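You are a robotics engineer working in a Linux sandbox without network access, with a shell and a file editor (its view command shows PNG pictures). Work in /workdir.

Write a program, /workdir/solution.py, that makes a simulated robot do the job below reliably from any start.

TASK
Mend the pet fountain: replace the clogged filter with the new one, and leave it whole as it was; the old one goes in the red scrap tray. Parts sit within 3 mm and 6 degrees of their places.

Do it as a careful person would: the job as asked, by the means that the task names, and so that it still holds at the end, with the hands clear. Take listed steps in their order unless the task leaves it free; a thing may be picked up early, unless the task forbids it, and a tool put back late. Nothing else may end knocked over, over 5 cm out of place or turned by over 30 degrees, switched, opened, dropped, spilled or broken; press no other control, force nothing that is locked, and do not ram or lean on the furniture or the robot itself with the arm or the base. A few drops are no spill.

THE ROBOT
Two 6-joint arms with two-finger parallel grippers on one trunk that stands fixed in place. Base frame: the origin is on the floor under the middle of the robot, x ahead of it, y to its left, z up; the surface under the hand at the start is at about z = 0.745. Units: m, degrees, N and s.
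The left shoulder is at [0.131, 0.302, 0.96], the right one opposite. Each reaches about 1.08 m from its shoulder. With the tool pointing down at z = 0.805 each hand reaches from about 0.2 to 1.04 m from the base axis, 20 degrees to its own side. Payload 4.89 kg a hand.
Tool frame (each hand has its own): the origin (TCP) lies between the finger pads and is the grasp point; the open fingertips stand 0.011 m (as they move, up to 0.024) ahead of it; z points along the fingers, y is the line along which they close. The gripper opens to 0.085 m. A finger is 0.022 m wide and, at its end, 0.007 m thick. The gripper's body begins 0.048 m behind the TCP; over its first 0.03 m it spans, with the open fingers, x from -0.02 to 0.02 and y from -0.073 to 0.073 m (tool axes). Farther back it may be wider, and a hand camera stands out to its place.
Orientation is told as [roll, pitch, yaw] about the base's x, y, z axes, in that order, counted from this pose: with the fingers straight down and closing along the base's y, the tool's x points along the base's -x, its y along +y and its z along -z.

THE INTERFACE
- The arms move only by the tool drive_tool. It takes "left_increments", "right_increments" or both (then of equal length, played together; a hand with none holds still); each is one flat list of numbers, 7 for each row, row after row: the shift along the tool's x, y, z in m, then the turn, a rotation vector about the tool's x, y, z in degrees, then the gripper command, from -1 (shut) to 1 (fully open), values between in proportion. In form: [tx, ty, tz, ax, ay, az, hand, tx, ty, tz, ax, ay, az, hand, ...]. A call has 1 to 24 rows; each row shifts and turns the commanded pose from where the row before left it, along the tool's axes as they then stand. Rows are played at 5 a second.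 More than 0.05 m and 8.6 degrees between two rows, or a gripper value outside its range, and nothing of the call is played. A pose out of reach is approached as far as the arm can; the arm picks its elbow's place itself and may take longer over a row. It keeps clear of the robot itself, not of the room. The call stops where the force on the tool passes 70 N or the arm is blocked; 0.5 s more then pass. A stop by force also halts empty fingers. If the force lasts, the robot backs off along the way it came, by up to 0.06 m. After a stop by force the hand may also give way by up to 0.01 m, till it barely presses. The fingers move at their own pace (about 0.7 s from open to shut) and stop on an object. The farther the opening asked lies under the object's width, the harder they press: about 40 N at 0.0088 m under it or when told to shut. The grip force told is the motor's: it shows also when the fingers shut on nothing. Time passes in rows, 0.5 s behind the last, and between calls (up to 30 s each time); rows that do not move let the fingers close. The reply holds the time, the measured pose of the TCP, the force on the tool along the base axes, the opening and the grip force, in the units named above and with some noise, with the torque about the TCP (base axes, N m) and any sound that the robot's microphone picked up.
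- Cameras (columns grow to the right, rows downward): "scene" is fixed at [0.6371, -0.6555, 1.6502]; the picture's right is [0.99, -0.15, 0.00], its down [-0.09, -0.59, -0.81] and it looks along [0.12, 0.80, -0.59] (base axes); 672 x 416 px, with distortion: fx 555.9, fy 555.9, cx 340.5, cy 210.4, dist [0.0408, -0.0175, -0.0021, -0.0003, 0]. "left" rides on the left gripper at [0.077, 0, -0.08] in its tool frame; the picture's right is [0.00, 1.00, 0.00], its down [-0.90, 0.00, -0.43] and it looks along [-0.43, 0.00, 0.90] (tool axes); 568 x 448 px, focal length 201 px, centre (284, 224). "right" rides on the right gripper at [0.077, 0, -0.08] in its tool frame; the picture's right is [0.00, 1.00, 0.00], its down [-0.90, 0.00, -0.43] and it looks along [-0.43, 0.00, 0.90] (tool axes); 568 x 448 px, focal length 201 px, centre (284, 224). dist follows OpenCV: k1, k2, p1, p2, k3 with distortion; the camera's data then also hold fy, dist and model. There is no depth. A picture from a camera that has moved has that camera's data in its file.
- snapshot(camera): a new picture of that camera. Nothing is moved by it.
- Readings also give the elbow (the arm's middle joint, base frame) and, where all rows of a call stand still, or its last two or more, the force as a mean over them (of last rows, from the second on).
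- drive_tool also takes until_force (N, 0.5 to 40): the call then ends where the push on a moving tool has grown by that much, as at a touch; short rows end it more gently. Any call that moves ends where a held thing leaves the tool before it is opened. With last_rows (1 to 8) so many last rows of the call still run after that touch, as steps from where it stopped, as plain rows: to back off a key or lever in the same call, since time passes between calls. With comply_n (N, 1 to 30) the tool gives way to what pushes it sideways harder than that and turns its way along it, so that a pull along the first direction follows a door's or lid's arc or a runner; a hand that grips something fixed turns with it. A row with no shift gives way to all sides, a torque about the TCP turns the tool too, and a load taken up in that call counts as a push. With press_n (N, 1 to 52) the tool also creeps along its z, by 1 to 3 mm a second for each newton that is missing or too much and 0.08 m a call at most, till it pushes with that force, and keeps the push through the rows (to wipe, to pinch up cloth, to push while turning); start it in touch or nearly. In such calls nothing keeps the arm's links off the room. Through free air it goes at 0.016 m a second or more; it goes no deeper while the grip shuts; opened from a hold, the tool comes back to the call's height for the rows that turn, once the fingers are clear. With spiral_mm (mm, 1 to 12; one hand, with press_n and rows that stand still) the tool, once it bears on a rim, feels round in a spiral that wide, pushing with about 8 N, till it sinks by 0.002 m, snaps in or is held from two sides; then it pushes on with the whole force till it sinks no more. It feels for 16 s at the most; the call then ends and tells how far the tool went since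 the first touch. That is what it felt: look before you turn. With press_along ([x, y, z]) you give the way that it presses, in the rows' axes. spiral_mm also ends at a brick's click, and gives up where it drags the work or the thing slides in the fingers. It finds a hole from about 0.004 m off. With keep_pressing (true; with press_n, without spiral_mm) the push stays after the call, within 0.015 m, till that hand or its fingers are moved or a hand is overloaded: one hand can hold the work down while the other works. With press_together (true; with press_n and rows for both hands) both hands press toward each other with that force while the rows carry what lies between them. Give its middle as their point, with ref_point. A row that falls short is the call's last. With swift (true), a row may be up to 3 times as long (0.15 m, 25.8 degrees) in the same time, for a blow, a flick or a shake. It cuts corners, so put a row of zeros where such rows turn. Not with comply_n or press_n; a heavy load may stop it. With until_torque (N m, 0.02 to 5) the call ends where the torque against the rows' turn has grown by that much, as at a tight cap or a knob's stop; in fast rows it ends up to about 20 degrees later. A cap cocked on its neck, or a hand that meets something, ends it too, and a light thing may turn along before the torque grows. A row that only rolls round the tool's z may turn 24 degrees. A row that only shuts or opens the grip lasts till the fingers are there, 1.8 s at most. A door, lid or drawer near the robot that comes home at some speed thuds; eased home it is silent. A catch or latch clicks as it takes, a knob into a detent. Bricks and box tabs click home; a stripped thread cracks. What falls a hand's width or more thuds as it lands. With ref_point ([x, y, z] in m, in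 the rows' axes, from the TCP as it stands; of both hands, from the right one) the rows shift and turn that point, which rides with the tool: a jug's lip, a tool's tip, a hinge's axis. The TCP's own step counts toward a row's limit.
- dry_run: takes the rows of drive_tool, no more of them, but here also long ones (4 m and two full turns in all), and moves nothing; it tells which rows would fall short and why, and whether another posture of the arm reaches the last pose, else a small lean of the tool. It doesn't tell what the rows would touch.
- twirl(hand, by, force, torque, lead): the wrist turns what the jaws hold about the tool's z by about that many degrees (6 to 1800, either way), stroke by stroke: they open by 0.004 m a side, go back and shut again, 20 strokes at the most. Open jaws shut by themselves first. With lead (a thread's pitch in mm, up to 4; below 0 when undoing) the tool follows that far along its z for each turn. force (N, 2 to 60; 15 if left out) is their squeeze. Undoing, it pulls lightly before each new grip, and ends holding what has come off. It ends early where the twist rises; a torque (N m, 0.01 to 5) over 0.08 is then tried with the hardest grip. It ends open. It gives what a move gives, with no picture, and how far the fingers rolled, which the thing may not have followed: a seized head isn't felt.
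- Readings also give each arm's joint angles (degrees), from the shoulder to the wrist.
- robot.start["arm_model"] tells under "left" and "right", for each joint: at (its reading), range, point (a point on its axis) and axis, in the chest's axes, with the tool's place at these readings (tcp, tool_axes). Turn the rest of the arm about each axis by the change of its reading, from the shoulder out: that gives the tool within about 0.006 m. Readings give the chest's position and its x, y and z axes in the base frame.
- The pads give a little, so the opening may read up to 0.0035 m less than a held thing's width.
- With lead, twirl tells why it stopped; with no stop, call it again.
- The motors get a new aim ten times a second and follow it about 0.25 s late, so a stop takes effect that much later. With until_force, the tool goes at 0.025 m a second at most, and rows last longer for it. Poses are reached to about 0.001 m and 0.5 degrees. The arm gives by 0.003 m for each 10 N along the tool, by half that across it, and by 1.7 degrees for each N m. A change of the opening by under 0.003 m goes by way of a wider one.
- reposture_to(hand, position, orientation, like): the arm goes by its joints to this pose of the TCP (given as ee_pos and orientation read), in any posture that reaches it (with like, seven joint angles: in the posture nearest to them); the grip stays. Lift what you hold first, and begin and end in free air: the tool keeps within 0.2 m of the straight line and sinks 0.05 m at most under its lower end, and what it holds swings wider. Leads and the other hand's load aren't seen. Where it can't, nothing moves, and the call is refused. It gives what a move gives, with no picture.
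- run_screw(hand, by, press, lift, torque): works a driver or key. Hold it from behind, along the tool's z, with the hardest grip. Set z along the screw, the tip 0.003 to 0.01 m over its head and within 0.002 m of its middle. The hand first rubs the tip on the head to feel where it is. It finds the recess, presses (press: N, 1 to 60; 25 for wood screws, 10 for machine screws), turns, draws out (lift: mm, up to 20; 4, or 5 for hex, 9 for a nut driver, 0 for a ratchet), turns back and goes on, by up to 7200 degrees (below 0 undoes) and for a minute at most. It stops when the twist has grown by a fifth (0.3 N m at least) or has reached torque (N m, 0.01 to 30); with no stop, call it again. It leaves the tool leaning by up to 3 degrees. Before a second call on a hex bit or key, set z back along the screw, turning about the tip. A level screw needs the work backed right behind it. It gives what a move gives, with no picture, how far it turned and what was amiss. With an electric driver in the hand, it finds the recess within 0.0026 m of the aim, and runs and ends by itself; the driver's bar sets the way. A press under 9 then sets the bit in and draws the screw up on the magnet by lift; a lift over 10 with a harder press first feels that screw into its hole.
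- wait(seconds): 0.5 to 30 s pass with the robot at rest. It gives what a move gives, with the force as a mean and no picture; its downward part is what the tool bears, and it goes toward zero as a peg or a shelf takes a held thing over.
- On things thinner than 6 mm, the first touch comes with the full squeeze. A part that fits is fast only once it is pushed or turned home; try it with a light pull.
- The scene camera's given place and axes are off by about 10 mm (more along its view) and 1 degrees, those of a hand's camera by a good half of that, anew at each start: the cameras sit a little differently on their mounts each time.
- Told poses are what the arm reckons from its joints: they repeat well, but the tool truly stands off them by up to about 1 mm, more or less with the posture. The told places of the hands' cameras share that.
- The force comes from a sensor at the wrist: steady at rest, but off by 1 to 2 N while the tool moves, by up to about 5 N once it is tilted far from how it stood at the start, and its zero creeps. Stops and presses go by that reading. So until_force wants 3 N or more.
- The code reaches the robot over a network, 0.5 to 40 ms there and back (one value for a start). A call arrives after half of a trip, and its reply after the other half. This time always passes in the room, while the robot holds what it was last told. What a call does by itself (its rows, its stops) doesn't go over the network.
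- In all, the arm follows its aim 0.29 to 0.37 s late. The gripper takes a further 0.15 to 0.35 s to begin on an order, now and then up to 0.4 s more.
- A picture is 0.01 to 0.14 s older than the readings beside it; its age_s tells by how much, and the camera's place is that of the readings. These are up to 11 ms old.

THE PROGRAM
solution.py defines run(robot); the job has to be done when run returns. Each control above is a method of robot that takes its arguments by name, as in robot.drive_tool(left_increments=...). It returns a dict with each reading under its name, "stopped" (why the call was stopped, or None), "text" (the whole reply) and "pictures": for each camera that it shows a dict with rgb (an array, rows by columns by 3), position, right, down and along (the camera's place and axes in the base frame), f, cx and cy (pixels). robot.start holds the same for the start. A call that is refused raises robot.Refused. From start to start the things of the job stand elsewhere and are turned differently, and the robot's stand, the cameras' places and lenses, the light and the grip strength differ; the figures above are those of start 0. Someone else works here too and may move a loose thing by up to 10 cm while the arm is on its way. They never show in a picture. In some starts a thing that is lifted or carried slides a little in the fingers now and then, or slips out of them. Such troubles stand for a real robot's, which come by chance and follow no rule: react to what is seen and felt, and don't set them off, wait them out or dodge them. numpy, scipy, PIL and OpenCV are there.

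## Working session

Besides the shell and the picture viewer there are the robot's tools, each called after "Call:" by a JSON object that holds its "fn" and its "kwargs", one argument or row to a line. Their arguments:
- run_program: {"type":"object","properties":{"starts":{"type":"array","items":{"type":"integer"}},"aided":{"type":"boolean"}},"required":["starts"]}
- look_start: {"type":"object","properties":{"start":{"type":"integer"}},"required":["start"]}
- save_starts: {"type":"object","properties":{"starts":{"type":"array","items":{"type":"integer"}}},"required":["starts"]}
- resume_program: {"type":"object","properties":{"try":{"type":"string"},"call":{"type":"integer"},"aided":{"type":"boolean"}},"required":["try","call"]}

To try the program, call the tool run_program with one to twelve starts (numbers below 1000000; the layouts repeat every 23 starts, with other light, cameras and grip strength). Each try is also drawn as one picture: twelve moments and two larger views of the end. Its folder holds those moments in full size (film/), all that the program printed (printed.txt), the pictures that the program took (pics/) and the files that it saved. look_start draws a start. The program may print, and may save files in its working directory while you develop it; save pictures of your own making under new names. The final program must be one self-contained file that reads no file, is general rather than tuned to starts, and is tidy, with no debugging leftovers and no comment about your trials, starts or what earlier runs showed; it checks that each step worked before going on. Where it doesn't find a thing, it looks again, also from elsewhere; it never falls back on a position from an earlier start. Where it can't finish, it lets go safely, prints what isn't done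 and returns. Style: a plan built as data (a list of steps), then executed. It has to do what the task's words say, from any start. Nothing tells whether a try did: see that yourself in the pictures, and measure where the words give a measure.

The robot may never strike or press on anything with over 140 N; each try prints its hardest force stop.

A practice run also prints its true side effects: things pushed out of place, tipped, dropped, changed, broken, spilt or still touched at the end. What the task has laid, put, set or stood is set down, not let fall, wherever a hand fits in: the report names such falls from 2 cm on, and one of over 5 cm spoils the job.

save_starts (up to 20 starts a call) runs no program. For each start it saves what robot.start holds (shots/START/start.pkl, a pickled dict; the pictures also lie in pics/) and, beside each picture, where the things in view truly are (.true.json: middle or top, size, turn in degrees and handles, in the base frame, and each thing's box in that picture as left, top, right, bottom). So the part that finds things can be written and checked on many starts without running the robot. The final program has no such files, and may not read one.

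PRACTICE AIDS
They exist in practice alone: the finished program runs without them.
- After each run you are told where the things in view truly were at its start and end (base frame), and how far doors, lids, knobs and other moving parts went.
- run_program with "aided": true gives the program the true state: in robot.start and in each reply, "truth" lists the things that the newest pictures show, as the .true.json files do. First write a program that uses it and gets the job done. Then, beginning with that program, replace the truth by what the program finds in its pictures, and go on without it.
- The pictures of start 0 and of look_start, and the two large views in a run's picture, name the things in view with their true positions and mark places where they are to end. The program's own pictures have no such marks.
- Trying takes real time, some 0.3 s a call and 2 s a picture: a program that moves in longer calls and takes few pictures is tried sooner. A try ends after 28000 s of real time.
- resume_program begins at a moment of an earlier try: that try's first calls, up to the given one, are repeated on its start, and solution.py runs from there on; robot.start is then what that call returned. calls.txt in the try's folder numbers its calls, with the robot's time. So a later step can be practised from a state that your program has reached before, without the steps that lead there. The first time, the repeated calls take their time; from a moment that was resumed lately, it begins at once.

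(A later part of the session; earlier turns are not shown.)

```bash
cd /workdir; ls; ls runs | tail -20; wc -l src/*.py; cat build.sh; cat fn.sh
```

```text
armm.py
aux2.py
build.sh
c1.py
c2.py
c3.py
cal0.py
clear.py
clear2.py
clear3.py
ds.py
ev.sh
exp.py
exp2.py
exp3.py
exp4.py
fn.sh
geo.py
harness.py
hold.py
kin.py
leafs.py
lf.py
lib0.py
lib1.py
lib2.py
mont.py
my
ortho.py
pics
prof.py
runs
shots
solution.py
src
start0
summ.py
tr.py
vface.py
vis0.py
vrad.py
vshow.py
vt.py
vt1.py
vt2.py
vt3.py
x_fall.py
021_start14
021_start16
021_start19
021_start2
021_start21
021_start4
021_start5
021_start6
022_start0
022_start10
022_start16
022_start21
022_start5
022_start6
023_start0
023_start10
023_start16
023_start21
023_start5
023_start6
   82 src/a_head.py
  178 src/b_view.py
  220 src/c_parts.py
  163 src/d_scene.py
  116 src/e_arm.py
  146 src/f_room.py
  427 src/g_job.py
 1332 total
#!/bin/sh
# build.sh [dev [extra.py]]
cd /workdir; cat src/*.py > solution.py
[ "$1" = dev ] && cat $2 harness.py >> solution.py
python -c "import solution" && wc -l solution.py
t () 
{ 
    awk -v a=$2 -v b=$3 '{ if ($1 ~ /^[0-9]+$/) n=$1; if (n>=a && n<=b) print }' runs/$1/trace.txt | sed 's/array//g; s/np.float64//; s/stopped in row/STOP/; s/(left hand): the force on the tool changed.*//; s/  */ /g' | cut -c1-${4:-170}
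}
```

```bash
cd /workdir; cat src/a_head.py src/b_view.py
```

```text
"""Replace the clogged filter of the pet fountain.

The left hand does the repair and sees with its own camera, which it first calibrates on the
fountain. The right hand slides the leaflet stand out of the left arm's way and back again.
Lengths are in metres and angles in degrees. The place of a round part is the middle of its foot.
"""
from dataclasses import dataclass

import cv2
import numpy as np
from scipy.optimize import least_squares, minimize
from scipy.spatial.transform import Rotation

UP = np.array([0.0, 0.0, 1.0])
FLAT = np.array([1.0, 1.0, 0.0])
TABLE_Z, BOARD_Z, TRAY_FLOOR_Z = 0.745, 0.755, 0.759
WIDEST = 0.085
CAMERA = np.array([0.077, 0.0, -0.08])


class Trouble(Exception):
    """The job can't be finished."""


class Setback(Exception):
    """A step went wrong in a way that another try may mend."""


# ---------------------------------------------------------------- geometry

def heading(angle):
    angle = np.radians(angle)
    return np.stack([np.cos(angle), np.sin(angle), 0.0 * angle], -1)


def bearing(vector):
    return float(np.degrees(np.arctan2(vector[1], vector[0])))


def apart(a, b):
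    """The distance of two places as seen from above."""
    return np.linalg.norm((np.asarray(a) - b)[..., :2], axis=-1)


def at_height(place, z):
    return place * FLAT + z * UP


def turned(vector):
    """The matrix of a rotation vector in radians."""
    return Rotation.from_rotvec(vector).as_matrix()


def posture(roll, pitch, yaw):
    """The tool's axes, as columns, for an orientation as the robot tells it."""
    turn = Rotation.from_euler("xyz", [roll, pitch, yaw], degrees=True)
    return turn.as_matrix() @ np.diag([-1.0, 1.0, -1.0])


def leaning(azimuth, tilt):
    """Fingers down and tilted toward an azimuth, with the camera on the upper side."""
    return posture(0, tilt, azimuth - 180)


def fingertip(opening):
    """How far the fingertips stand ahead of the TCP; their links swing forward as they shut."""
    return np.sqrt(0.0571 ** 2 - (opening / 2 - 0.0049) ** 2) - 0.032


def gripper_blocks(opening):
    """The corners of convex blocks that cover the gripper, in the tool's frame."""
    y, z = opening / 2, fingertip(opening)
    pad = [(y, z), (y + 0.007, z), (y + 0.011, z - 0.04), (y, z - 0.04)]
    outer = [(y + 0.004, z - 0.038), (y + 0.016, z - 0.038), (y + 0.032, z - 0.05),
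             (y + 0.032, z - 0.062), (0.05, -0.08), (0.02, -0.08)]
    inner = [(y + 0.001, z - 0.042), (y + 0.014, z - 0.042), (y + 0.014, z - 0.05),
             (0.022, -0.08), (0.006, -0.08)]
    palm = [(0.0, -0.052), (0.03, -0.052), (0.03, -0.08), (0.0, -0.08)]
    return [np.array([(front * x, side * b, c) for b, c in corners for front in (1, -1)])
            for x, corners in ((0.011, pad), (0.0135, outer), (0.0195, inner), (0.021, palm))
            for side in (1, -1)]


# ---------------------------------------------------------------- pictures

class View:
    """One picture of the left hand's camera."""

    def __init__(self, picture, tool, opening, mount, balance):
        self.rgb = np.asarray(picture["rgb"], np.float32) * np.float32(balance)
        self.focal = picture["f"]
        self.middle = np.array([picture["cx"], picture["cy"]]) - 0.5
        self.told_eye = np.array(picture["position"])
        self.told_axes = np.array([picture["right"], picture["down"], picture["along"]])
        self.remount(mount)
        self.free = np.zeros(self.rgb.shape[:2], np.float32)
        self.free[2:-2, 2:-2] = 1
        tcp, axes = tool
        for block in gripper_blocks(opening):
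            self.hide(tcp + block @ axes.T)

    def remount(self, mount):
        """Correct the told camera by a shift and a turn in its own axes."""
        self.eye = self.told_eye + mount[:3] @ self.told_axes
        self.axes = turned(mount[3:6]) @ self.told_axes

    def hide(self, corners):
        """Leave the convex body with these corners out of all searches."""
        points = np.linspace(corners[:, None], corners, 12).reshape(-1, 3)
        points = points[(points - self.eye) @ self.axes[2] > 0.015]
        if len(points):
            hull = cv2.convexHull(self.pixel(points).round().astype(np.int32))
            cv2.fillConvexPoly(self.free, hull, 0)
            cv2.polylines(self.free, [hull], True, 0, 3)

    def pixel(self, points):
        local = (points - self.eye) @ self.axes.T
        return self.middle + self.focal * local[..., :2] / np.maximum(local[..., 2:], 1e-3)

    def onto(self, pixels, z):
        """Where the rays through these pixels meet the height z."""
        rays = (pixels - self.middle) / self.focal @ self.axes[:2] + self.axes[2]
        return self.eye + rays * (z - self.eye[2]) / np.minimum(rays[..., 2:], -1e-3)

    def grain(self, point):
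        """The size of a pixel at a point."""
        return max(float((point - self.eye) @ self.axes[2]), 0.05) / self.focal

    def sample(self, image, points, how=cv2.INTER_CUBIC):
        pixels = self.pixel(points).astype(np.float32)
        return cv2.remap(image, pixels[..., 0], pixels[..., 1], how)

    def sees(self, points):
        return self.sample(self.free, points, cv2.INTER_NEAREST) > 0


def square(middle, half, step):
    """A level grid of points."""
    ticks = np.arange(-round(half / step), round(half / step) + 1) * step
    x, y = np.meshgrid(ticks, ticks)
    return middle + np.stack([x, y, 0 * x], -1)


def ramp(value, low, high):
    return np.clip((value - low) / (high - low), 0, 1)


def yellowness(rgb):
    return ramp((rgb[..., 1] - rgb[..., 2]) / (rgb[..., 0] + 12), 0.38, 0.5)


def blueness(rgb):
    return ramp(coolness(rgb), 0.17, 0.35)


def redness(rgb):
    return ramp((rgb[..., 0] - rgb[..., 1:].max(-1)) / (rgb[..., 0] + 20), 0.35, 0.5)


def woodness(rgb):
    return ramp((rgb[..., 0] - rgb[..., 2]) / (rgb[..., 0] + 20), 0.17, 0.3)


def darkness(rgb):
    return -np.log(np.maximum(rgb.max(-1), 0) + 20)


def coolness(rgb):
    return (rgb[..., 2] - rgb[..., 0]) / (np.maximum(rgb[..., 2], 0) + 20)


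def slateness(rgb):
    return darkness(rgb) + 3 * np.clip(coolness(rgb), -0.15, 0.15)


# Each of these takes strips of colour that run outward across a circle, three samples to the
# pixel. It returns a curve that peaks on the circle, and how much each peak is to be trusted.

def outward(strip, pixels):
    return np.roll(strip, -round(3 * pixels), 1)


def colour_step(strip):
    step = np.linalg.norm(outward(strip, 0.7) - outward(strip, -0.7), axis=-1)
    return step / (strip.mean((1, 2))[:, None] + 30)


def edge_of(kind, drop):
    def edge(strip):
        step, inside = colour_step(strip), kind(strip)
        return step, ramp(step, 0.03, 0.15) * ramp(outward(inside, -2) - outward(inside, 2), 0, drop)
    return edge


def slate_edge(strip):
    step, dark, cool = colour_step(strip), darkness(strip), coolness(strip)
    drops = [ramp(outward(kind, -2) - outward(kind, 2), 0, drop) for kind, drop in ((dark, 0.3), (cool, 0.1))]
    return step, ramp(step, 0.02, 0.1) * np.maximum(*drops)


def light_edge(sign):
    def edge(strip):
        light = strip.mean(-1)
        step = sign * (outward(light, 0.7) - outward(light, -0.7)) / (light.mean(1)[:, None] + 30)
        return step, ramp(step, 0.01, 0.06)
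    return edge


def blue_rim(strip):
    step = (outward(strip, -0.7) - outward(strip, 0.7))[..., 0] / (strip.mean((1, 2))[:, None] + 30)
    tint = coolness(strip)
    return step, ramp(step, 0.02, 0.1) * ramp(outward(tint, 0.7) - outward(tint, -2), 0.01, 0.06)


def green_edge(strip):
    step = colour_step(strip)
    green = (strip[..., 1] - strip[..., 0]) / (strip[..., 1] + 20)
    return step, ramp(step, 0.05, 0.2) * ramp(outward(green, -1.3) - outward(green, 2), -0.03, 0.05)


# ---------------------------------------------------------------- the things of the job

@dataclass(frozen=True)
class Part:
    name: str
    radius: float
    height: float
    seat: float         # its foot above the bowl's foot in the whole fountain
    waist: float        # the width at which it is gripped
    bite: float         # the fingers' lowest corner above its foot
    circles: tuple      # what is seen of it: a profile of (radius, height), and how to find that


SPOUT = Part("spout", 0.018, 0.017, 0.097, 0.036, 0.002,
             ((((0.0182, 0.0), (0.0182, 0.0135), (0.015, 0.017)), edge_of(yellowness, 0.6)),))
DOME = Part("dome", 0.027, 0.023, 0.071, 0.054, 0.0015,
            ((((0.027, 0.0), (0.027, 0.0098), (0.024, 0.015), (0.02, 0.019), (0.01, 0.023)),
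              edge_of(blueness, 0.6)),))
DISC = Part("disc", 0.078, 0.022, 0.049, 0.032, 0.006, ())
CAGE = Part("cage", 0.027, 0.034, 0.015, 0.054, 0.012,
            ((((0.027, 0.0), (0.027, 0.034)), slate_edge),))
OLD_FILTER = Part("clogged filter", 0.023, 0.018, 0.027, 0.046, 0.002,
                  ((((0.023, 0.018),), green_edge),))
NEW_FILTER = Part("new filter", 0.023, 0.018, 0.027, 0.046, 0.002,
                  ((((0.0212, 0.018),), blue_rim),))
BOWL = Part("bowl", 0.087, 0.062, 0.0, 0.0, 0.0,
            ((((0.086, 0.062),), light_edge(-1)), (((0.0815, 0.062),), light_edge(1))))

POST_HEIGHT = 0.105
CARRY_Z = BOARD_Z + POST_HEIGHT + 0.01
HOLE_RING, HOLE_HEIGHT, HOLE_COUNT = 0.062, 0.0035, 24
SPOUT_MOUTH = 0.0143


@dataclass
class Sighting:
    place: np.ndarray
    quality: float          # the share of the visible outline, or of the holes, that fits
    tilt: float = 0.0
```

```bash
cd /workdir; cat src/c_parts.py src/d_scene.py
```

```text
# ---------------------------------------------------------------- finding round parts

SPOKES = heading(np.arange(0, 360, 5.0))


def outline(view, foot, profile):
    """For each spoke, the point of a turned body that is seen farthest out."""
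    radius, height = np.array(profile).T
    drop = view.eye[2] - foot[2]
    reach = (radius * drop + (SPOKES @ (foot - view.eye))[:, None] * height) / (drop - height)
    widest = reach.argmax(1)
    return foot + SPOKES * radius[widest, None] + UP * height[widest, None]


def trace(view, foot, circle, margin):
    """Search along each spoke for a circle. Returns its points, their misfits and weights."""
    profile, finder = circle
    points, step = outline(view, foot, profile), view.grain(foot + profile[-1][1] * UP) / 3
    half = int(np.ceil(margin / step))
    offsets = np.arange(-half - 12, half + 13) * step
    strips = points[:, None] + SPOKES[:, None] * offsets[:, None]
    curve, trust = finder(view.sample(view.rgb, strips))
    free = view.sees(strips)
    before, after = np.roll(curve, 1, 1), np.roll(curve, -1, 1)
    peaks = (curve > before) & (curve >= after) & (np.abs(offsets) <= half * step) & free
    worth = peaks * trust * (1 - 0.5 * (offsets / (half * step)) ** 2)
    best = np.arange(len(SPOKES)), worth.argmax(1)
    bend = np.minimum(before[best] - 2 * curve[best] + after[best], -1e-9)
    misfit = offsets[best[1]] + step * np.clip((before[best] - after[best]) / (2 * bend), -1, 1)
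    seen = free[:, half + 9:half + 16].all(1)
    return points[seen], SPOKES[seen], misfit[seen], (peaks * trust)[best][seen]


def fit_circles(views, part, guess, doubt, margin):
    """Fit a part's place to its circles in some views; doubt is that of the guess's height."""
    foot, quality = np.array(guess, float), 0.0
    pairs = [(view, circle) for view in views for circle in part.circles]
    for width in (margin, margin / 2, 0.002, 0.0015):
        rows, misfits, trusts, grains = [], [], [], []
        for index, (view, circle) in enumerate(pairs):
            grain = view.grain(foot + part.height * UP)
            points, spokes, misfit, trust = trace(view, foot, circle, max(width, 2 * grain))
            if len(points) < 16:
                return Sighting(foot, 0.0)
            sight = points - view.eye
            row = np.zeros((len(points), 3 + len(pairs)))
            row[:, :2] = spokes[:, :2]
            row[:, 2] = (spokes * sight).sum(1) / -sight[:, 2]
            row[:, 3 + index] = 1
            rows.append(row)
            misfits.append(misfit)
            trusts.append(trust)
            grains.append(np.full(len(points), grain))
        owner = np.concatenate([np.full(len(row), i // len(part.circles)) for i, row in enumerate(rows)])
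        row, misfit, trust, grain = map(np.concatenate, (rows, misfits, trusts, grains))
        stiffness = np.diag(1 / np.array([0.01, 0.01, doubt] + [0.0002] * len(pairs)) ** 2)
        drawn = np.zeros(row.shape[1])
        drawn[2] = guess[2] - foot[2]
        change = np.zeros(row.shape[1])
        for scale in np.geomspace(width, 0.0002, 6):
            weight = trust / (1 + ((misfit - row @ change) / np.maximum(scale, 0.5 * grain)) ** 2) ** 2
            weight = weight / grain ** 2
            change = np.linalg.solve(row.T * weight @ row + stiffness,
                                     row.T * weight @ misfit + stiffness @ drawn)
        foot = foot + change[:3]
        if foot[2] + part.height > min(view.eye[2] for view in views) - 0.04:
            return Sighting(foot, 0.0)
        good = (np.abs(misfit - row @ change) < np.maximum(0.0006, 0.8 * grain)) * ramp(trust, 0.1, 0.5)
        quality = min(good[owner == i].mean() for i in range(len(views)))
    return Sighting(foot, float(quality))


def face(view, foot, part):
    """Colours from the part's top, between its hole and its rim."""
    radii = np.linspace(0.55, 0.8, 4) * part.radius
    points = foot + part.height * UP * (0.7 if part is DOME else 1) + SPOKES[:, None] * radii[:, None]
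    return view.sample(view.rgb, points)[view.sees(points)]


def looks_like(view, foot, part):
    if part is BOWL:
        return True
    colours = face(view, foot, part)
    if len(colours) < 60:
        return False
    if part is SPOUT or part is DOME:
        return (yellowness if part is SPOUT else blueness)(colours).mean() > 0.65
    light = colours.mean(1)
    mottled = np.median(np.abs(np.diff(light))) / (light.mean() + 10)
    cool = np.median(coolness(colours))
    if part is OLD_FILTER:
        return mottled > 0.09 and cool < -0.07
    return mottled < 0.09 and (0.04 < cool < 0.2 if part is CAGE else abs(cool) < 0.13)


def dark_dots(view):
    """The pixels of all small round dark spots."""
    light = cv2.GaussianBlur(np.log(view.rgb.mean(2) + 20), (0, 0), 1.3)
    xx, yy, xy = (cv2.Sobel(light, -1, a, b) for a, b in ((2, 0), (0, 2), (1, 1)))
    mean, split = (xx + yy) / 2, np.hypot((xx - yy) / 2, xy)
    round_ = mean - split
    peaks = (round_ == cv2.dilate(round_, np.ones((5, 5)))) & (round_ > 0.012) & (split < 0.6 * mean)
    y, x = np.nonzero(peaks & (view.free > 0))
    shifts = [(a - b) / (2 * np.minimum(a - 2 * mean[y, x] + b, -1e-9))
              for a, b in ((mean[y, x - 1], mean[y, x + 1]), (mean[y - 1, x], mean[y + 1, x]))]
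    return np.stack([x, y], 1) + np.clip(np.stack(shifts, 1), -1, 1)


def disc_holes(pose):
    """The holes of a disc with this place, turn, and tilt as a rotation vector."""
    ring = HOLE_RING * heading(pose[3] + np.arange(HOLE_COUNT) * 360 / HOLE_COUNT) + HOLE_HEIGHT * UP
    return pose[:3] + Rotation.from_rotvec([pose[4], pose[5], 0]).apply(ring)


def match_holes(view, dots, pose, slack):
    """Which holes have a dot within the slack, those dots, and how many holes are in sight."""
    holes = disc_holes(pose)
    gaps = np.linalg.norm(view.pixel(holes)[:, None] - dots, axis=2)
    seen = view.sees(holes[None])[0]
    found = seen & (gaps.min(1) * view.grain(pose[:3]) < slack)
    return found, dots[gaps.argmin(1)[found]], int(seen.sum())


def fit_disc(view, guess, span, doubt):
    """Find the disc by its ring of holes, within span of the guess."""
    dots, starts, step = dark_dots(view), [], 0.002
    if len(dots) < 8:
        return Sighting(guess, 0.0)
    for z in guess[2] + 0.005 * np.arange(-round(2 * doubt / 0.005), round(2 * doubt / 0.005) + 1):
        spots = view.onto(dots, z + HOLE_HEIGHT)
        spots = spots[apart(spots, guess) < span + HOLE_RING + 0.005]
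        middles = square(at_height(guess, z), span, step)
        cells = ((spots[:, None] - HOLE_RING * heading(np.arange(0, 360, 1.0)) - middles[0, 0]) / step)
        cells = cells[..., :2].round().astype(int).reshape(-1, 2)
        inside = ((cells >= 0) & (cells < len(middles))).all(1)
        phases = np.tile(np.exp(1j * np.radians(HOLE_COUNT * np.arange(0, 360, 1.0))), len(spots))
        votes = np.zeros(middles.shape[:2], complex)
        np.add.at(votes, (cells[inside, 1], cells[inside, 0]), phases[inside])
        votes = cv2.blur(votes.real, (2, 2)) + 1j * cv2.blur(votes.imag, (2, 2))
        top = np.unravel_index(np.abs(votes).argmax(), votes.shape)
        turn = np.degrees(np.angle(votes[top])) / HOLE_COUNT
        starts.append((abs(votes[top]), np.r_[middles[top] - FLAT * step / 2, turn, 0, 0]))
    best = Sighting(guess, 0.0)
    for _, pose in sorted(starts, key=lambda start: -start[0])[:3]:
        for slack in (0.005, 0.004, 0.003, 0.002):
            found, pixels, _ = match_holes(view, dots, pose, slack)
            if found.sum() < 7:
                break
            pose = least_squares(
                lambda p: np.r_[(view.pixel(disc_holes(p)[found]) - pixels).ravel(), 3 * p[4:]],
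                pose, loss="soft_l1", f_scale=0.4, x_scale=[1e-3, 1e-3, 1e-3, 1, 0.01, 0.01]).x
        else:
            found, _, in_sight = match_holes(view, dots, pose, 0.0012)
            quality = found.sum() / max(in_sight, 10)
            if quality > best.quality:
                best = Sighting(pose[:3], quality, float(np.degrees(np.hypot(*pose[4:]))))
    return best


def likely_places(view, part, guess, span, count):
    """The places within span of the guess where the picture is most like the part."""
    step = 0.001 if span < 0.05 else 0.002
    level = {DOME: 0.3, CAGE: 0.8}.get(part, 1.0) * part.height
    points = square(guess + level * UP, span + part.radius + 0.012, step)
    rgb, seen = view.sample(view.rgb, points, cv2.INTER_LINEAR), view.sees(points).astype(np.float32)
    around = np.linalg.norm(square(np.zeros(3), part.radius + 0.012, step), axis=-1)

    def mean(image, low, high):
        band = ((around >= low) & (around <= high)).astype(np.float32)
        weight = cv2.filter2D(seen, -1, band / band.sum())
        return cv2.filter2D(image * seen, -1, band / band.sum()) / np.maximum(weight, 0.05), weight

    def contrast(image, inner, outer):
        (first, weight), (second, _) = mean(image, *inner), mean(image, *outer)
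        return (first - second) * ramp(weight, 0.2, 0.5)

    edge = part.radius
    body, beyond = (0.45 * edge, edge - 0.001), (edge + 0.002, edge + 0.008)
    if part is SPOUT or part is DOME:
        score = contrast((yellowness if part is SPOUT else blueness)(rgb), body, beyond)
    elif part is NEW_FILTER:
        tint = np.clip(coolness(rgb), -0.03, 0.2)
        rim = (edge - 0.002, edge + 0.001)
        score = np.minimum(contrast(tint, rim, (0.014, 0.018)), contrast(tint, rim, beyond))
    elif part is BOWL:
        rim = (0.082, 0.0855)
        score = contrast(-darkness(rgb), rim, (0.077, 0.081)) + contrast(-darkness(rgb), rim, (0.087, 0.091))
    elif part is OLD_FILTER:
        dark = darkness(rgb)
        mottle = cv2.GaussianBlur(np.abs(dark - cv2.GaussianBlur(dark, (0, 0), 0.004 / step)), (0, 0), 0.002 / step)
        brown = cv2.blur(ramp((rgb[..., 1] - rgb[..., 2]) / (rgb[..., 1] + 20), 0.03, 0.12), (3, 3))
        score = contrast(ramp(mottle, 0.03, 0.12) * brown, body, beyond)
    else:
        score = contrast(slateness(rgb), body, beyond)
    score[apart(points, guess) > span] = -1
    places = []
    for _ in range(count):
        top = np.unravel_index(score.argmax(), score.shape)
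        if score[top] > 0:
            places.append(points[top] - level * UP)
            score[apart(points, points[top]) < 0.012] = -1
    return places


def sight(view, part, guess, span, doubt, taken=()):
    """The part within span of the guess and off the places that others have taken, or None."""
    if part is DISC:
        sightings = [fit_disc(view, guess, span, doubt)]
    else:
        sightings = [fit_circles([view], part, place, doubt, 0.005)
                     for place in likely_places(view, part, guess, span, 2 if span < 0.05 else 6)]
        sightings = [s for s in sightings if s.quality > 0 and looks_like(view, s.place, part)]
    sightings = [s for s in sightings if s.quality > ENOUGH.get(part, 0.6)
                 and all(apart(s.place, place) > 0.015 for place in taken)]
    return max(sightings, key=lambda s: s.quality, default=None)


ENOUGH = {BOWL: 0.45, OLD_FILTER: 0.45, SPOUT: 0.45}


# ---------------------------------------------------------------- finding the flat things

@dataclass
class Frame:
    """The place and turn of a thing that stands level."""
    place: np.ndarray
    yaw: float

    def axes(self):
        return np.stack([heading(self.yaw), heading(self.yaw + 90), UP], 1)

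    def at(self, local):
        return self.place + np.asarray(local) @ self.axes().T

    def local(self, points):
        return (points - self.place) @ self.axes()


def rectangle(half_x, half_y, z):
    return np.array([(-half_x, -half_y, z), (half_x, -half_y, z), (half_x, half_y, z), (-half_x, half_y, z)])


# The faces of each thing in its own frame, which lies on the table.
BOARD = [rectangle(0.33, 0.16, 0.01)]
TRAY = [rectangle(0.055, 0.045, 0.032), rectangle(0.055, 0.045, 0.011)]
LEAFLET = [np.array([(-0.21, -0.095, 0.0), (0.21, -0.095, 0.0), (0.21, 0.058, 0.265), (-0.21, 0.058, 0.265)]),
           rectangle(0.21, 0.096, 0.002)]


def edge_pairs(faces, margin):
    """Points just inside and just outside the edges of some rectangles."""
    pairs = []
    for corners in faces:
        for start, end in zip(corners, np.roll(corners, -1, 0)):
            out = (start + end) / 2 - corners.mean(0)
            out *= margin / np.linalg.norm(out)
            pairs += [(point - out, point + out) for point in np.linspace(start, end, 14)[1:-1]]
    return np.array(pairs)


def fit_frame(views, kind, faces, places, yaws, coarse):
    """The frame in which the faces' edges best part the pixels of a kind from the others."""
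    def scorer(margin, blur):
        images = [cv2.GaussianBlur(kind(view.rgb), (0, 0), blur) for view in views]
        pairs = edge_pairs(faces, margin)

        def score(places, yaw):
            points = places[:, None] + Frame(np.zeros(3), yaw).at(pairs.reshape(-1, 3))
            total = 0
            for view, image in zip(views, images):
                value, seen = view.sample(image, points, cv2.INTER_LINEAR), view.sees(points)
                total += ((value[:, ::2] - value[:, 1::2]) * (seen[:, ::2] & seen[:, 1::2])).mean(1)
            return total / len(views)
        return score

    rough = scorer(coarse, 2)
    scores = np.array([rough(places, yaw) for yaw in yaws])
    turn, spot = np.unravel_index(scores.argmax(), scores.shape)
    pose, steps = np.r_[places[spot, :2], yaws[turn]], np.diag([coarse / 2, coarse / 2, 2])
    for score in (rough, scorer(0.004, 1)):
        result = minimize(lambda p: -score(np.array([[p[0], p[1], TABLE_Z]]), p[2])[0], pose,
                          method="Nelder-Mead", options={"initial_simplex": np.vstack([pose, pose + steps])})
        pose = result.x
    return Frame(np.array([pose[0], pose[1], TABLE_Z]), float(pose[2])), -float(result.fun)


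def not_wood(rgb):
    return 1 - woodness(rgb)


def find_board(views):
    places = square(np.array([0.8, 0.2, TABLE_Z]), 0.45, 0.025).reshape(-1, 3)
    board, score = fit_frame(views, not_wood, BOARD, places, np.arange(-45, 135, 5), 0.02)
    return board if score > 0.25 else None


def find_leaflet(views, board):
    places = square(board.at([0, 0.45, 0]), 0.35, 0.02).reshape(-1, 3)
    places = places[board.local(places)[:, 1] > 0.2]
    leaflet, score = fit_frame(views, not_wood, LEAFLET, places, board.yaw + np.arange(-40, 41, 5), 0.018)
    return leaflet if score > 0.15 else None


def find_tray(views, board):
    points = square(board.at([0, 0, 0.03]), 0.5, 0.005)
    red = sum(view.sample(redness(view.rgb), points) * view.sees(points) for view in views)
    red = cv2.blur(red, (15, 15)) * (np.abs(board.local(points)[..., 1]) < 0.3)
    places = square(at_height(points[np.unravel_index(red.argmax(), red.shape)], TABLE_Z), 0.03, 0.006)
    tray, score = fit_frame(views, redness, TRAY, places.reshape(-1, 3), board.yaw + np.arange(-90, 90, 10), 0.008)
    return tray if score > 0.15 else None


def find_fountain(view, board):
    """Roughly where the fountain stands, by its yellow spout."""
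    points = square(at_height(board.place, BOARD_Z + SPOUT.seat + SPOUT.height), 0.35, 0.002)
    yellow = cv2.GaussianBlur(view.sample(yellowness(view.rgb), points) * view.sees(points), (0, 0), 5)
    blue = cv2.blur(view.sample(blueness(view.rgb), points), (41, 41))
    score = yellow * (blue > 0.03) * (np.abs(board.local(points)[..., 1]) < 0.16)
    top = np.unravel_index(score.argmax(), score.shape)
    return at_height(points[top], BOARD_Z) if score[top] > 0.12 else None


def table_depth(views, board):
    """How far the table reaches behind the board's middle."""
    along, back = np.meshgrid(np.arange(-0.15, 0.3, 0.01), np.arange(0.3, 0.9, 0.004))
    points = board.at(np.stack([along, back, 0 * back], -1))
    seen = sum(view.sees(points) for view in views).sum(1)
    wood = sum(view.sample(woodness(view.rgb), points) * view.sees(points) for view in views).sum(1)
    return float(back[np.cumsum(wood - 0.5 * seen).argmax(), 0])


def grey_balance(view, board):
    """The factors that make the board grey."""
    points = board.at(square(np.array([-0.2, 0.0, 0.01]), 0.1, 0.004))
    colour = np.median(view.sample(view.rgb, points)[view.sees(points)], 0)
    return colour.mean() / colour


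# ---------------------------------------------------------------- calibrating the camera

def spout_mouth(view, guess):
    """The pixel of the dark mouth in the yellow spout, or None."""
    points = square(guess, 0.045, 0.001)
    yellow = cv2.GaussianBlur(view.sample(yellowness(view.rgb), points) * view.sees(points), (0, 0), 9)
    if yellow.max() < 0.2:
        return None
    points = square(points[np.unravel_index(yellow.argmax(), yellow.shape)], 0.012, 0.00025)
    red = view.sample(view.rgb, points)[..., 0].copy()
    pit = cv2.GaussianBlur(red, (0, 0), 20) - cv2.GaussianBlur(red, (0, 0), 10)
    return view.pixel(points[np.unravel_index(pit.argmax(), pit.shape)])


def fit_mount(views, bowl):
    """The camera's true mount and the disc's place, from pictures of the whole fountain, or None."""
    mouth = bowl + (SPOUT.seat + SPOUT_MOUTH) * UP
    mouths = [(view, spout_mouth(view, mouth)) for view in views]
    mouths = [(view, pixel) for view, pixel in mouths if pixel is not None]
    if len(mouths) < 5:
        return None

    def misfit(unknowns, holes):
        errors = [unknowns[:3] * 40, unknowns[3:6] * 20]
        for view in views:
            view.remount(unknowns[:6])
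        errors += [0.3 * (view.pixel(unknowns[6:9]) - pixel) for view, pixel in mouths]
        errors += [(view.pixel(disc_holes(unknowns[9:])[found]) - pixels).ravel() for view, found, pixels in holes]
        return np.concatenate(errors)

    unknowns = least_squares(misfit, np.r_[np.zeros(6), mouth], args=([],), loss="soft_l1", f_scale=0.2).x
    misfit(unknowns, [])
    disc = unknowns[6:9] - (SPOUT.seat + SPOUT_MOUTH - DISC.seat) * UP
    dots = [dark_dots(view) for view in views]
    turn = max(np.arange(0, 360 / HOLE_COUNT), key=lambda turn: sum(
        match_holes(view, spots, np.r_[disc, turn, 0, 0], 0.002)[0].sum() for view, spots in zip(views, dots)))
    unknowns = np.r_[unknowns, disc, turn, 0, 0]
    for slack in (0.004, 0.002):
        holes = [(view, *match_holes(view, spots, unknowns[9:], slack)[:2]) for view, spots in zip(views, dots)]
        unknowns = least_squares(misfit, unknowns, args=(holes,), loss="cauchy", f_scale=0.4, x_scale="jac").x
        errors = np.abs(misfit(unknowns, holes))
    if sum(found.sum() >= 8 for _, found, _ in holes) < 4 or np.median(errors) > 0.4:
        return None
    return unknowns[:6], unknowns[9:12]
```

```bash
cd /workdir; cat src/e_arm.py src/f_room.py
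```

```text
# ---------------------------------------------------------------- the arms

SHOULDERS = {"left": np.array([0.06, 0.42, 0.96]), "right": np.array([0.06, -0.42, 0.96])}
WRIST = 0.242


def arm_pan(side, tcp, axes):
    """The azimuth of the plane in which an arm bends."""
    reach = tcp - WRIST * axes[:, 2] - SHOULDERS[side]
    offset = np.degrees(np.arcsin(0.134 / max(np.hypot(*reach[:2]), 0.2)))
    return bearing(reach) + np.copysign(offset, SHOULDERS[side][1])


def lean_of(tcp, axes):
    """The left tool's azimuth, counted from the wrist's stop, and its tilt."""
    stop = arm_pan("left", tcp, axes)
    azimuth = stop + (bearing(axes[:, 1]) + 90 - stop) % 360
    return azimuth, float(np.degrees(np.arctan2(axes[:, 2] @ heading(azimuth), -axes[2, 2])))


def way_between(start, end, count):
    """Poses of the left tool on a straight way that doesn't turn the wrist past its stop."""
    leans = np.linspace(lean_of(*start), lean_of(*end), count + 1)
    return [(tcp, leaning(*lean)) for tcp, lean in zip(np.linspace(start[0], end[0], count + 1), leans)][1:]


def arm_shape(side, tcp, axes):
    """Balls that cover an arm with its hand camera, as centres and radii, and the reach to spare."""
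    shoulder, wrist, pan = SHOULDERS[side], tcp - WRIST * axes[:, 2], arm_pan(side, tcp, axes)
    sign = np.sign(shoulder[1])
    ahead, outer = heading(pan), heading(pan + 90 * sign)
    link = sign * np.cross(axes[:, 2], outer)
    link /= np.linalg.norm(link)
    knuckle = wrist - 0.1 * link
    forearm_end = knuckle + 0.127 * outer
    out, up = (forearm_end - shoulder) @ ahead, forearm_end[2] - shoulder[2]
    span = np.hypot(out, up)
    rise = np.arctan2(up, out) + np.arccos(min((0.425 ** 2 + span ** 2 - 0.392 ** 2) / (0.85 * span), 1))
    elbow = shoulder + 0.425 * (np.cos(rise) * ahead + np.sin(rise) * UP) - 0.007 * outer
    camera = tcp + axes @ CAMERA
    limbs = [(elbow - 0.145 * outer, elbow, 0.06), (elbow, forearm_end, 0.045),
             (forearm_end + 0.03 * outer, knuckle, 0.043), (knuckle - 0.045 * link, wrist, 0.043),
             (tcp - 0.28 * axes[:, 2], tcp - 0.11 * axes[:, 2], 0.043),
             (camera - 0.01 * axes[:, 2], camera - 0.03 * axes[:, 2], 0.028)]
    centres = np.vstack([np.linspace(start, end, 12) for start, end, _ in limbs])
    twisted = axes[:, 0] @ link > np.cos(np.radians(8))
    return centres, np.repeat([radius for *_, radius in limbs], 12), -1.0 if twisted else 0.817 - span


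class Arm:
    """Straight moves of one hand, each checked against the robot's reply."""

    def __init__(self, robot, side):
        self.robot, self.side, self.reply = robot, side, robot.start
        self.place, self.axes = self.measured()
        self.opening = WIDEST
        self.holding = False

    def reading(self, name):
        return np.array(self.reply[f"{self.side}_{name}"])

    def measured(self):
        return self.reading("ee_pos"), posture(*self.reading("orientation"))

    def play(self, steps, **guards):
        """Play these shifts and turns; returns whether a touch that was asked for ended them."""
        grip = self.opening / WIDEST * 2 - 1
        rows = [float(value) for step in steps for value in (*step, grip)]
        self.reply = self.robot.drive_tool(**{f"{self.side}_increments": rows}, **guards)
        stop, (place, axes) = self.reply["stopped"] or "", self.measured()
        lag = Rotation.from_matrix(axes @ self.axes.T).as_rotvec()
        far_off = np.linalg.norm(place - self.place) > 0.004 or np.linalg.norm(lag) > 0.025
        short = "out of reach" in self.reply["text"]
        unloaded = np.linalg.norm(self.reading("force")) < 4.5
        if stop or short or "press_n" in guards or (far_off and unloaded):
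            self.place, self.axes = place, axes
        elif unloaded:
            self.place = self.place + 0.3 * (place - self.place)
            self.axes = turned(0.3 * lag) @ self.axes
        if self.holding and ("left the tool" in stop or self.reading("finger_force") < 3):
            self.open_to(self.opening + 0.03)
            raise Setback("it slipped out of the fingers")
        if stop and not guards and np.any(steps):
            raise Trouble(f"the {self.side} arm was stopped: {stop}")
        if short and far_off and np.any(steps):
            raise Trouble(f"the {self.side} arm can't reach that far")
        return bool(stop)

    def go(self, place, axes=None, step=0.04, turn=7.0, **guards):
        """Move straight to a pose; returns whether a touch ended the move."""
        goal = place, self.axes if axes is None else axes
        while True:
            start, distance = (self.place, self.axes), np.linalg.norm(place - self.place)
            if self.side == "left" and axes is not None:
                angle = np.hypot(*np.subtract(lean_of(*goal), lean_of(*start)))
                count = int(max(distance / step, angle / turn)) + 1
                poses = way_between(start, goal, count)
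            else:
                spin = Rotation.from_matrix(self.axes.T @ goal[1]).as_rotvec()
                count = int(max(distance / step, np.degrees(np.linalg.norm(spin)) / turn)) + 1
                poses = [(self.place + share * (place - self.place), self.axes @ turned(share * spin))
                         for share in np.linspace(0, 1, count + 1)[1:]]
            steps = []
            for tcp, after in poses[:24]:
                spin = Rotation.from_matrix(self.axes.T @ after).as_rotvec(degrees=True)
                steps.append(np.r_[self.axes.T @ (tcp - self.place), spin])
                self.place, self.axes = tcp, after
            touched = self.play(steps, **guards)
            if touched or count <= 24:
                return touched

    def open_to(self, opening):
        self.opening, self.holding = min(opening, WIDEST), False
        self.play([np.zeros(6)])
        return float(self.reading("width"))

# ---------------------------------------------------------------- grips, and room for them

TILT = 30       # lets the post pass the palm, and puts the camera straight over a held part


def part_grip(part, foot, azimuth, tilt=TILT):
    """The left tool's pose for holding a part that stands there."""
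    tip, sin, cos = fingertip(part.waist - 0.002), np.sin(np.radians(tilt)), np.cos(np.radians(tilt))
    back, up = tip * sin - np.copysign(0.011 * cos - 0.002, sin), part.bite + tip * cos + 0.011 * abs(sin)
    return foot - back * heading(azimuth) + up * UP, leaning(azimuth, tilt)


def leaflet_grip(leaflet, back=0.0):
    """The right tool's pose for holding the leaflet's near edge, or so far short of that."""
    low, far, _, high = leaflet.at(LEAFLET[0])
    along, rising = (far - low) / np.linalg.norm(far - low), (high - low) / np.linalg.norm(high - low)
    sin, cos = np.sin(np.radians(33)), np.cos(np.radians(33))
    x, z = -sin * along - cos * rising, cos * along - sin * rising
    return low + 0.12 * rising + 0.026 * along - (0.024 + back) * z, np.stack([x, np.cross(z, x), z], 1)


def usual_azimuth(place):
    return bearing(place - SHOULDERS["left"]) + 35


def outside(*gaps):
    return np.linalg.norm(np.maximum(gaps, 0), axis=0)


def gripper_skin(opening):
    return np.vstack([np.linspace(block[:, None], block, 4)[:2].reshape(-1, 3) for block in gripper_blocks(opening)])


class Table:
    """What is known of the things on the table."""

    def __init__(self, board, depth, leaflet, bowl, tray):
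        self.board, self.depth, self.leaflet, self.bowl, self.tray = board, depth, leaflet, bowl, tray
        self.loose = {}         # the parts that are off the post, with their places
        self.overviews = []

    def seat(self, part):
        return self.bowl + part.seat * UP

    def off_board(self, places):
        """How far places are beyond the board's edge; below zero on the board."""
        return (np.abs(self.board.local(places)) - BOARD[0][2])[..., :2].max(-1)

    def ground(self, place):
        return at_height(place, BOARD_Z if self.off_board(place) < 0 else TABLE_Z)

    def in_tray(self, place):
        return (np.abs(self.tray.local(place)) < [0.035, 0.025, 0.02]).all()

    def note(self, part, seen):
        """Record where a part is seen, with its height put right if it is near a known one."""
        if apart(seen, self.bowl) < 0.004 and abs(seen[2] - self.seat(part)[2]) < 0.005:
            self.loose.pop(part, None)
            return at_height(seen, self.seat(part)[2])
        ground = self.ground(seen)
        levels = [level for level in (ground, ground + CAGE.height * UP) if abs(level[2] - seen[2]) < 0.004]
        self.loose[part] = levels[0] if levels else seen
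        return self.loose[part]

    def gaps(self, points, part=None, over_post=False):
        """How far each point is from everything but the ground and this part."""
        x, y, z = self.leaflet.local(points).T
        face = 0.5 * z - 0.866 * (y + 0.097)
        gaps = [outside(np.abs(x) - 0.21, np.maximum(face, outside(z - 0.265, y - 0.096)))]
        x, y, z = self.board.local(points).T
        gaps += [outside(-0.25 - x, self.depth - y), outside(-0.31 - x, self.depth + 0.03 - y)]
        gaps.append(np.where(points[:, 2] < BOARD_Z + 0.0005, np.maximum(self.off_board(points), 0), 1))
        radius, z = apart(points, self.bowl), points[:, 2] - BOARD_Z
        gaps.append(outside(np.abs(radius - 0.083) - 0.004, z - BOWL.height))
        if not over_post:
            gaps.append(outside(radius - 0.018, z - POST_HEIGHT - 0.01))
            gaps.append(outside(radius - DOME.radius, z - DOME.seat - DOME.height))
        gaps += [outside(apart(points, place) - other.radius, points[:, 2] - place[2] - other.height)
                 for other, place in self.loose.items() if other is not part]
        if part is not OLD_FILTER:
            gaps.append(outside(*(np.abs(self.tray.local(points)) - TRAY[0][2]).T))
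        return np.min(gaps, 0)

    def room(self, side, tcp, axes, skin, part=None):
        """The least gap that an arm leaves, with more weight for its gripper; below zero if out of reach."""
        centres, radii, spare = arm_shape(side, tcp, axes)
        over_post = part is not None and apart(tcp, self.bowl) < 0.02
        gaps = self.gaps(np.vstack([centres, tcp + skin @ axes.T]), part, over_post)
        arm = np.minimum(gaps[:len(radii)], centres[:, 2] - BOARD_Z) - radii
        return min(arm.min(), 2.5 * gaps[len(radii):].min(initial=1), 4 * spare)

    def room_on_way(self, start, end):
        skin = gripper_skin(WIDEST)
        return min(self.room("left", *pose, skin) for pose in [start] + way_between(start, end, 8))

    def best_lean(self, part, feet, tilts=(TILT,)):
        """The most room that the left arm can have with the part at all these places, and its lean."""
        skin, usual = gripper_skin(part.waist + 0.022), usual_azimuth(feet[0])
        options = []
        for tilt in tilts:
            for azimuth in usual + np.r_[-21:15:3, 15:150:10]:
                room = min(self.room("left", *part_grip(part, foot, azimuth, tilt), skin, part) for foot in feet)
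                oddness = abs(azimuth - usual) + 4 * abs(tilt - TILT)
                options.append((min(room, 0.03) - oddness * 3e-5, room, azimuth, tilt))
        return max(options)[1:]

    def free_spot(self, part):
        """A level place for a part, on the board's near half or on the table behind that."""
        grid = self.board.at(square(np.array([-0.2, 0.1, 0]), 0.4, 0.01))
        wood = sum((view.sample(woodness(view.rgb), grid) - 0.5) * view.sees(grid) for view in self.overviews)
        step = self.off_board(grid)
        firm = (wood > 0) | (step < 0.02)
        inland = 0.01 * cv2.distanceTransform(firm.astype(np.uint8), cv2.DIST_L2, 5) - part.radius
        along = self.board.local(grid)[..., 0]
        fit = ((step < -part.radius - 0.008) | (step > part.radius + 0.025)) & (inland > 0.025)
        fit &= (along > -0.33) & (along < -0.03) & (apart(grid, self.bowl) > BOWL.radius)
        spots = at_height(grid[fit], BOARD_Z + 0.002)
        gaps = self.gaps(spots, part) - part.radius
        if part is not DISC and DISC not in self.loose:
            gaps = np.minimum(gaps, apart(spots, self.free_spot(DISC)) - DISC.radius - part.radius)
        worth = np.minimum(gaps, 0.05) + 0.1 * np.minimum(inland[fit], 0.1) - 0.03 * apart(spots, self.bowl)
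        for index in np.argsort(-worth)[:90:3]:
            spot = self.ground(spots[index])
            if gaps[index] > 0.004 and self.best_lean(part, [spot])[0] > 0.02:
                return spot
        raise Trouble(f"there is no room to set the {part.name} down")

    def way_to_tray(self):
        """The places of the clogged filter from over the post to the tray's floor."""
        along = self.tray.axes()[:, 0]
        goal = self.tray.place - 0.02 * along * np.sign(along @ (self.tray.place - self.bowl))
        return [at_height(self.bowl + 0.42 * (goal - self.bowl), CARRY_Z),
                at_height(goal, TRAY_FLOOR_Z + 0.04), at_height(goal, TRAY_FLOOR_Z)]

    def scrap_lean(self):
        return self.best_lean(OLD_FILTER, [self.seat(OLD_FILTER)] + self.way_to_tray(), range(TILT, 46, 3))

    def leaflet_siding(self):
        """Where the leaflet leaves the left arm its way to the tray, within the right arm's reach."""
        def worth(leaflet):
            trial = Table(self.board, self.depth, leaflet, self.bowl, self.tray)
            return min(trial.scrap_lean()[0], trial.room("right", *leaflet_grip(leaflet), np.empty((0, 3))), 0.03)

        places = [self.board.at([along, self.depth - 0.135, 0]) for along in (0.05, 0.1, 0.125, 0.15, 0.17)]
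        return max((Frame(place, self.board.yaw) for place in places), key=worth)
```

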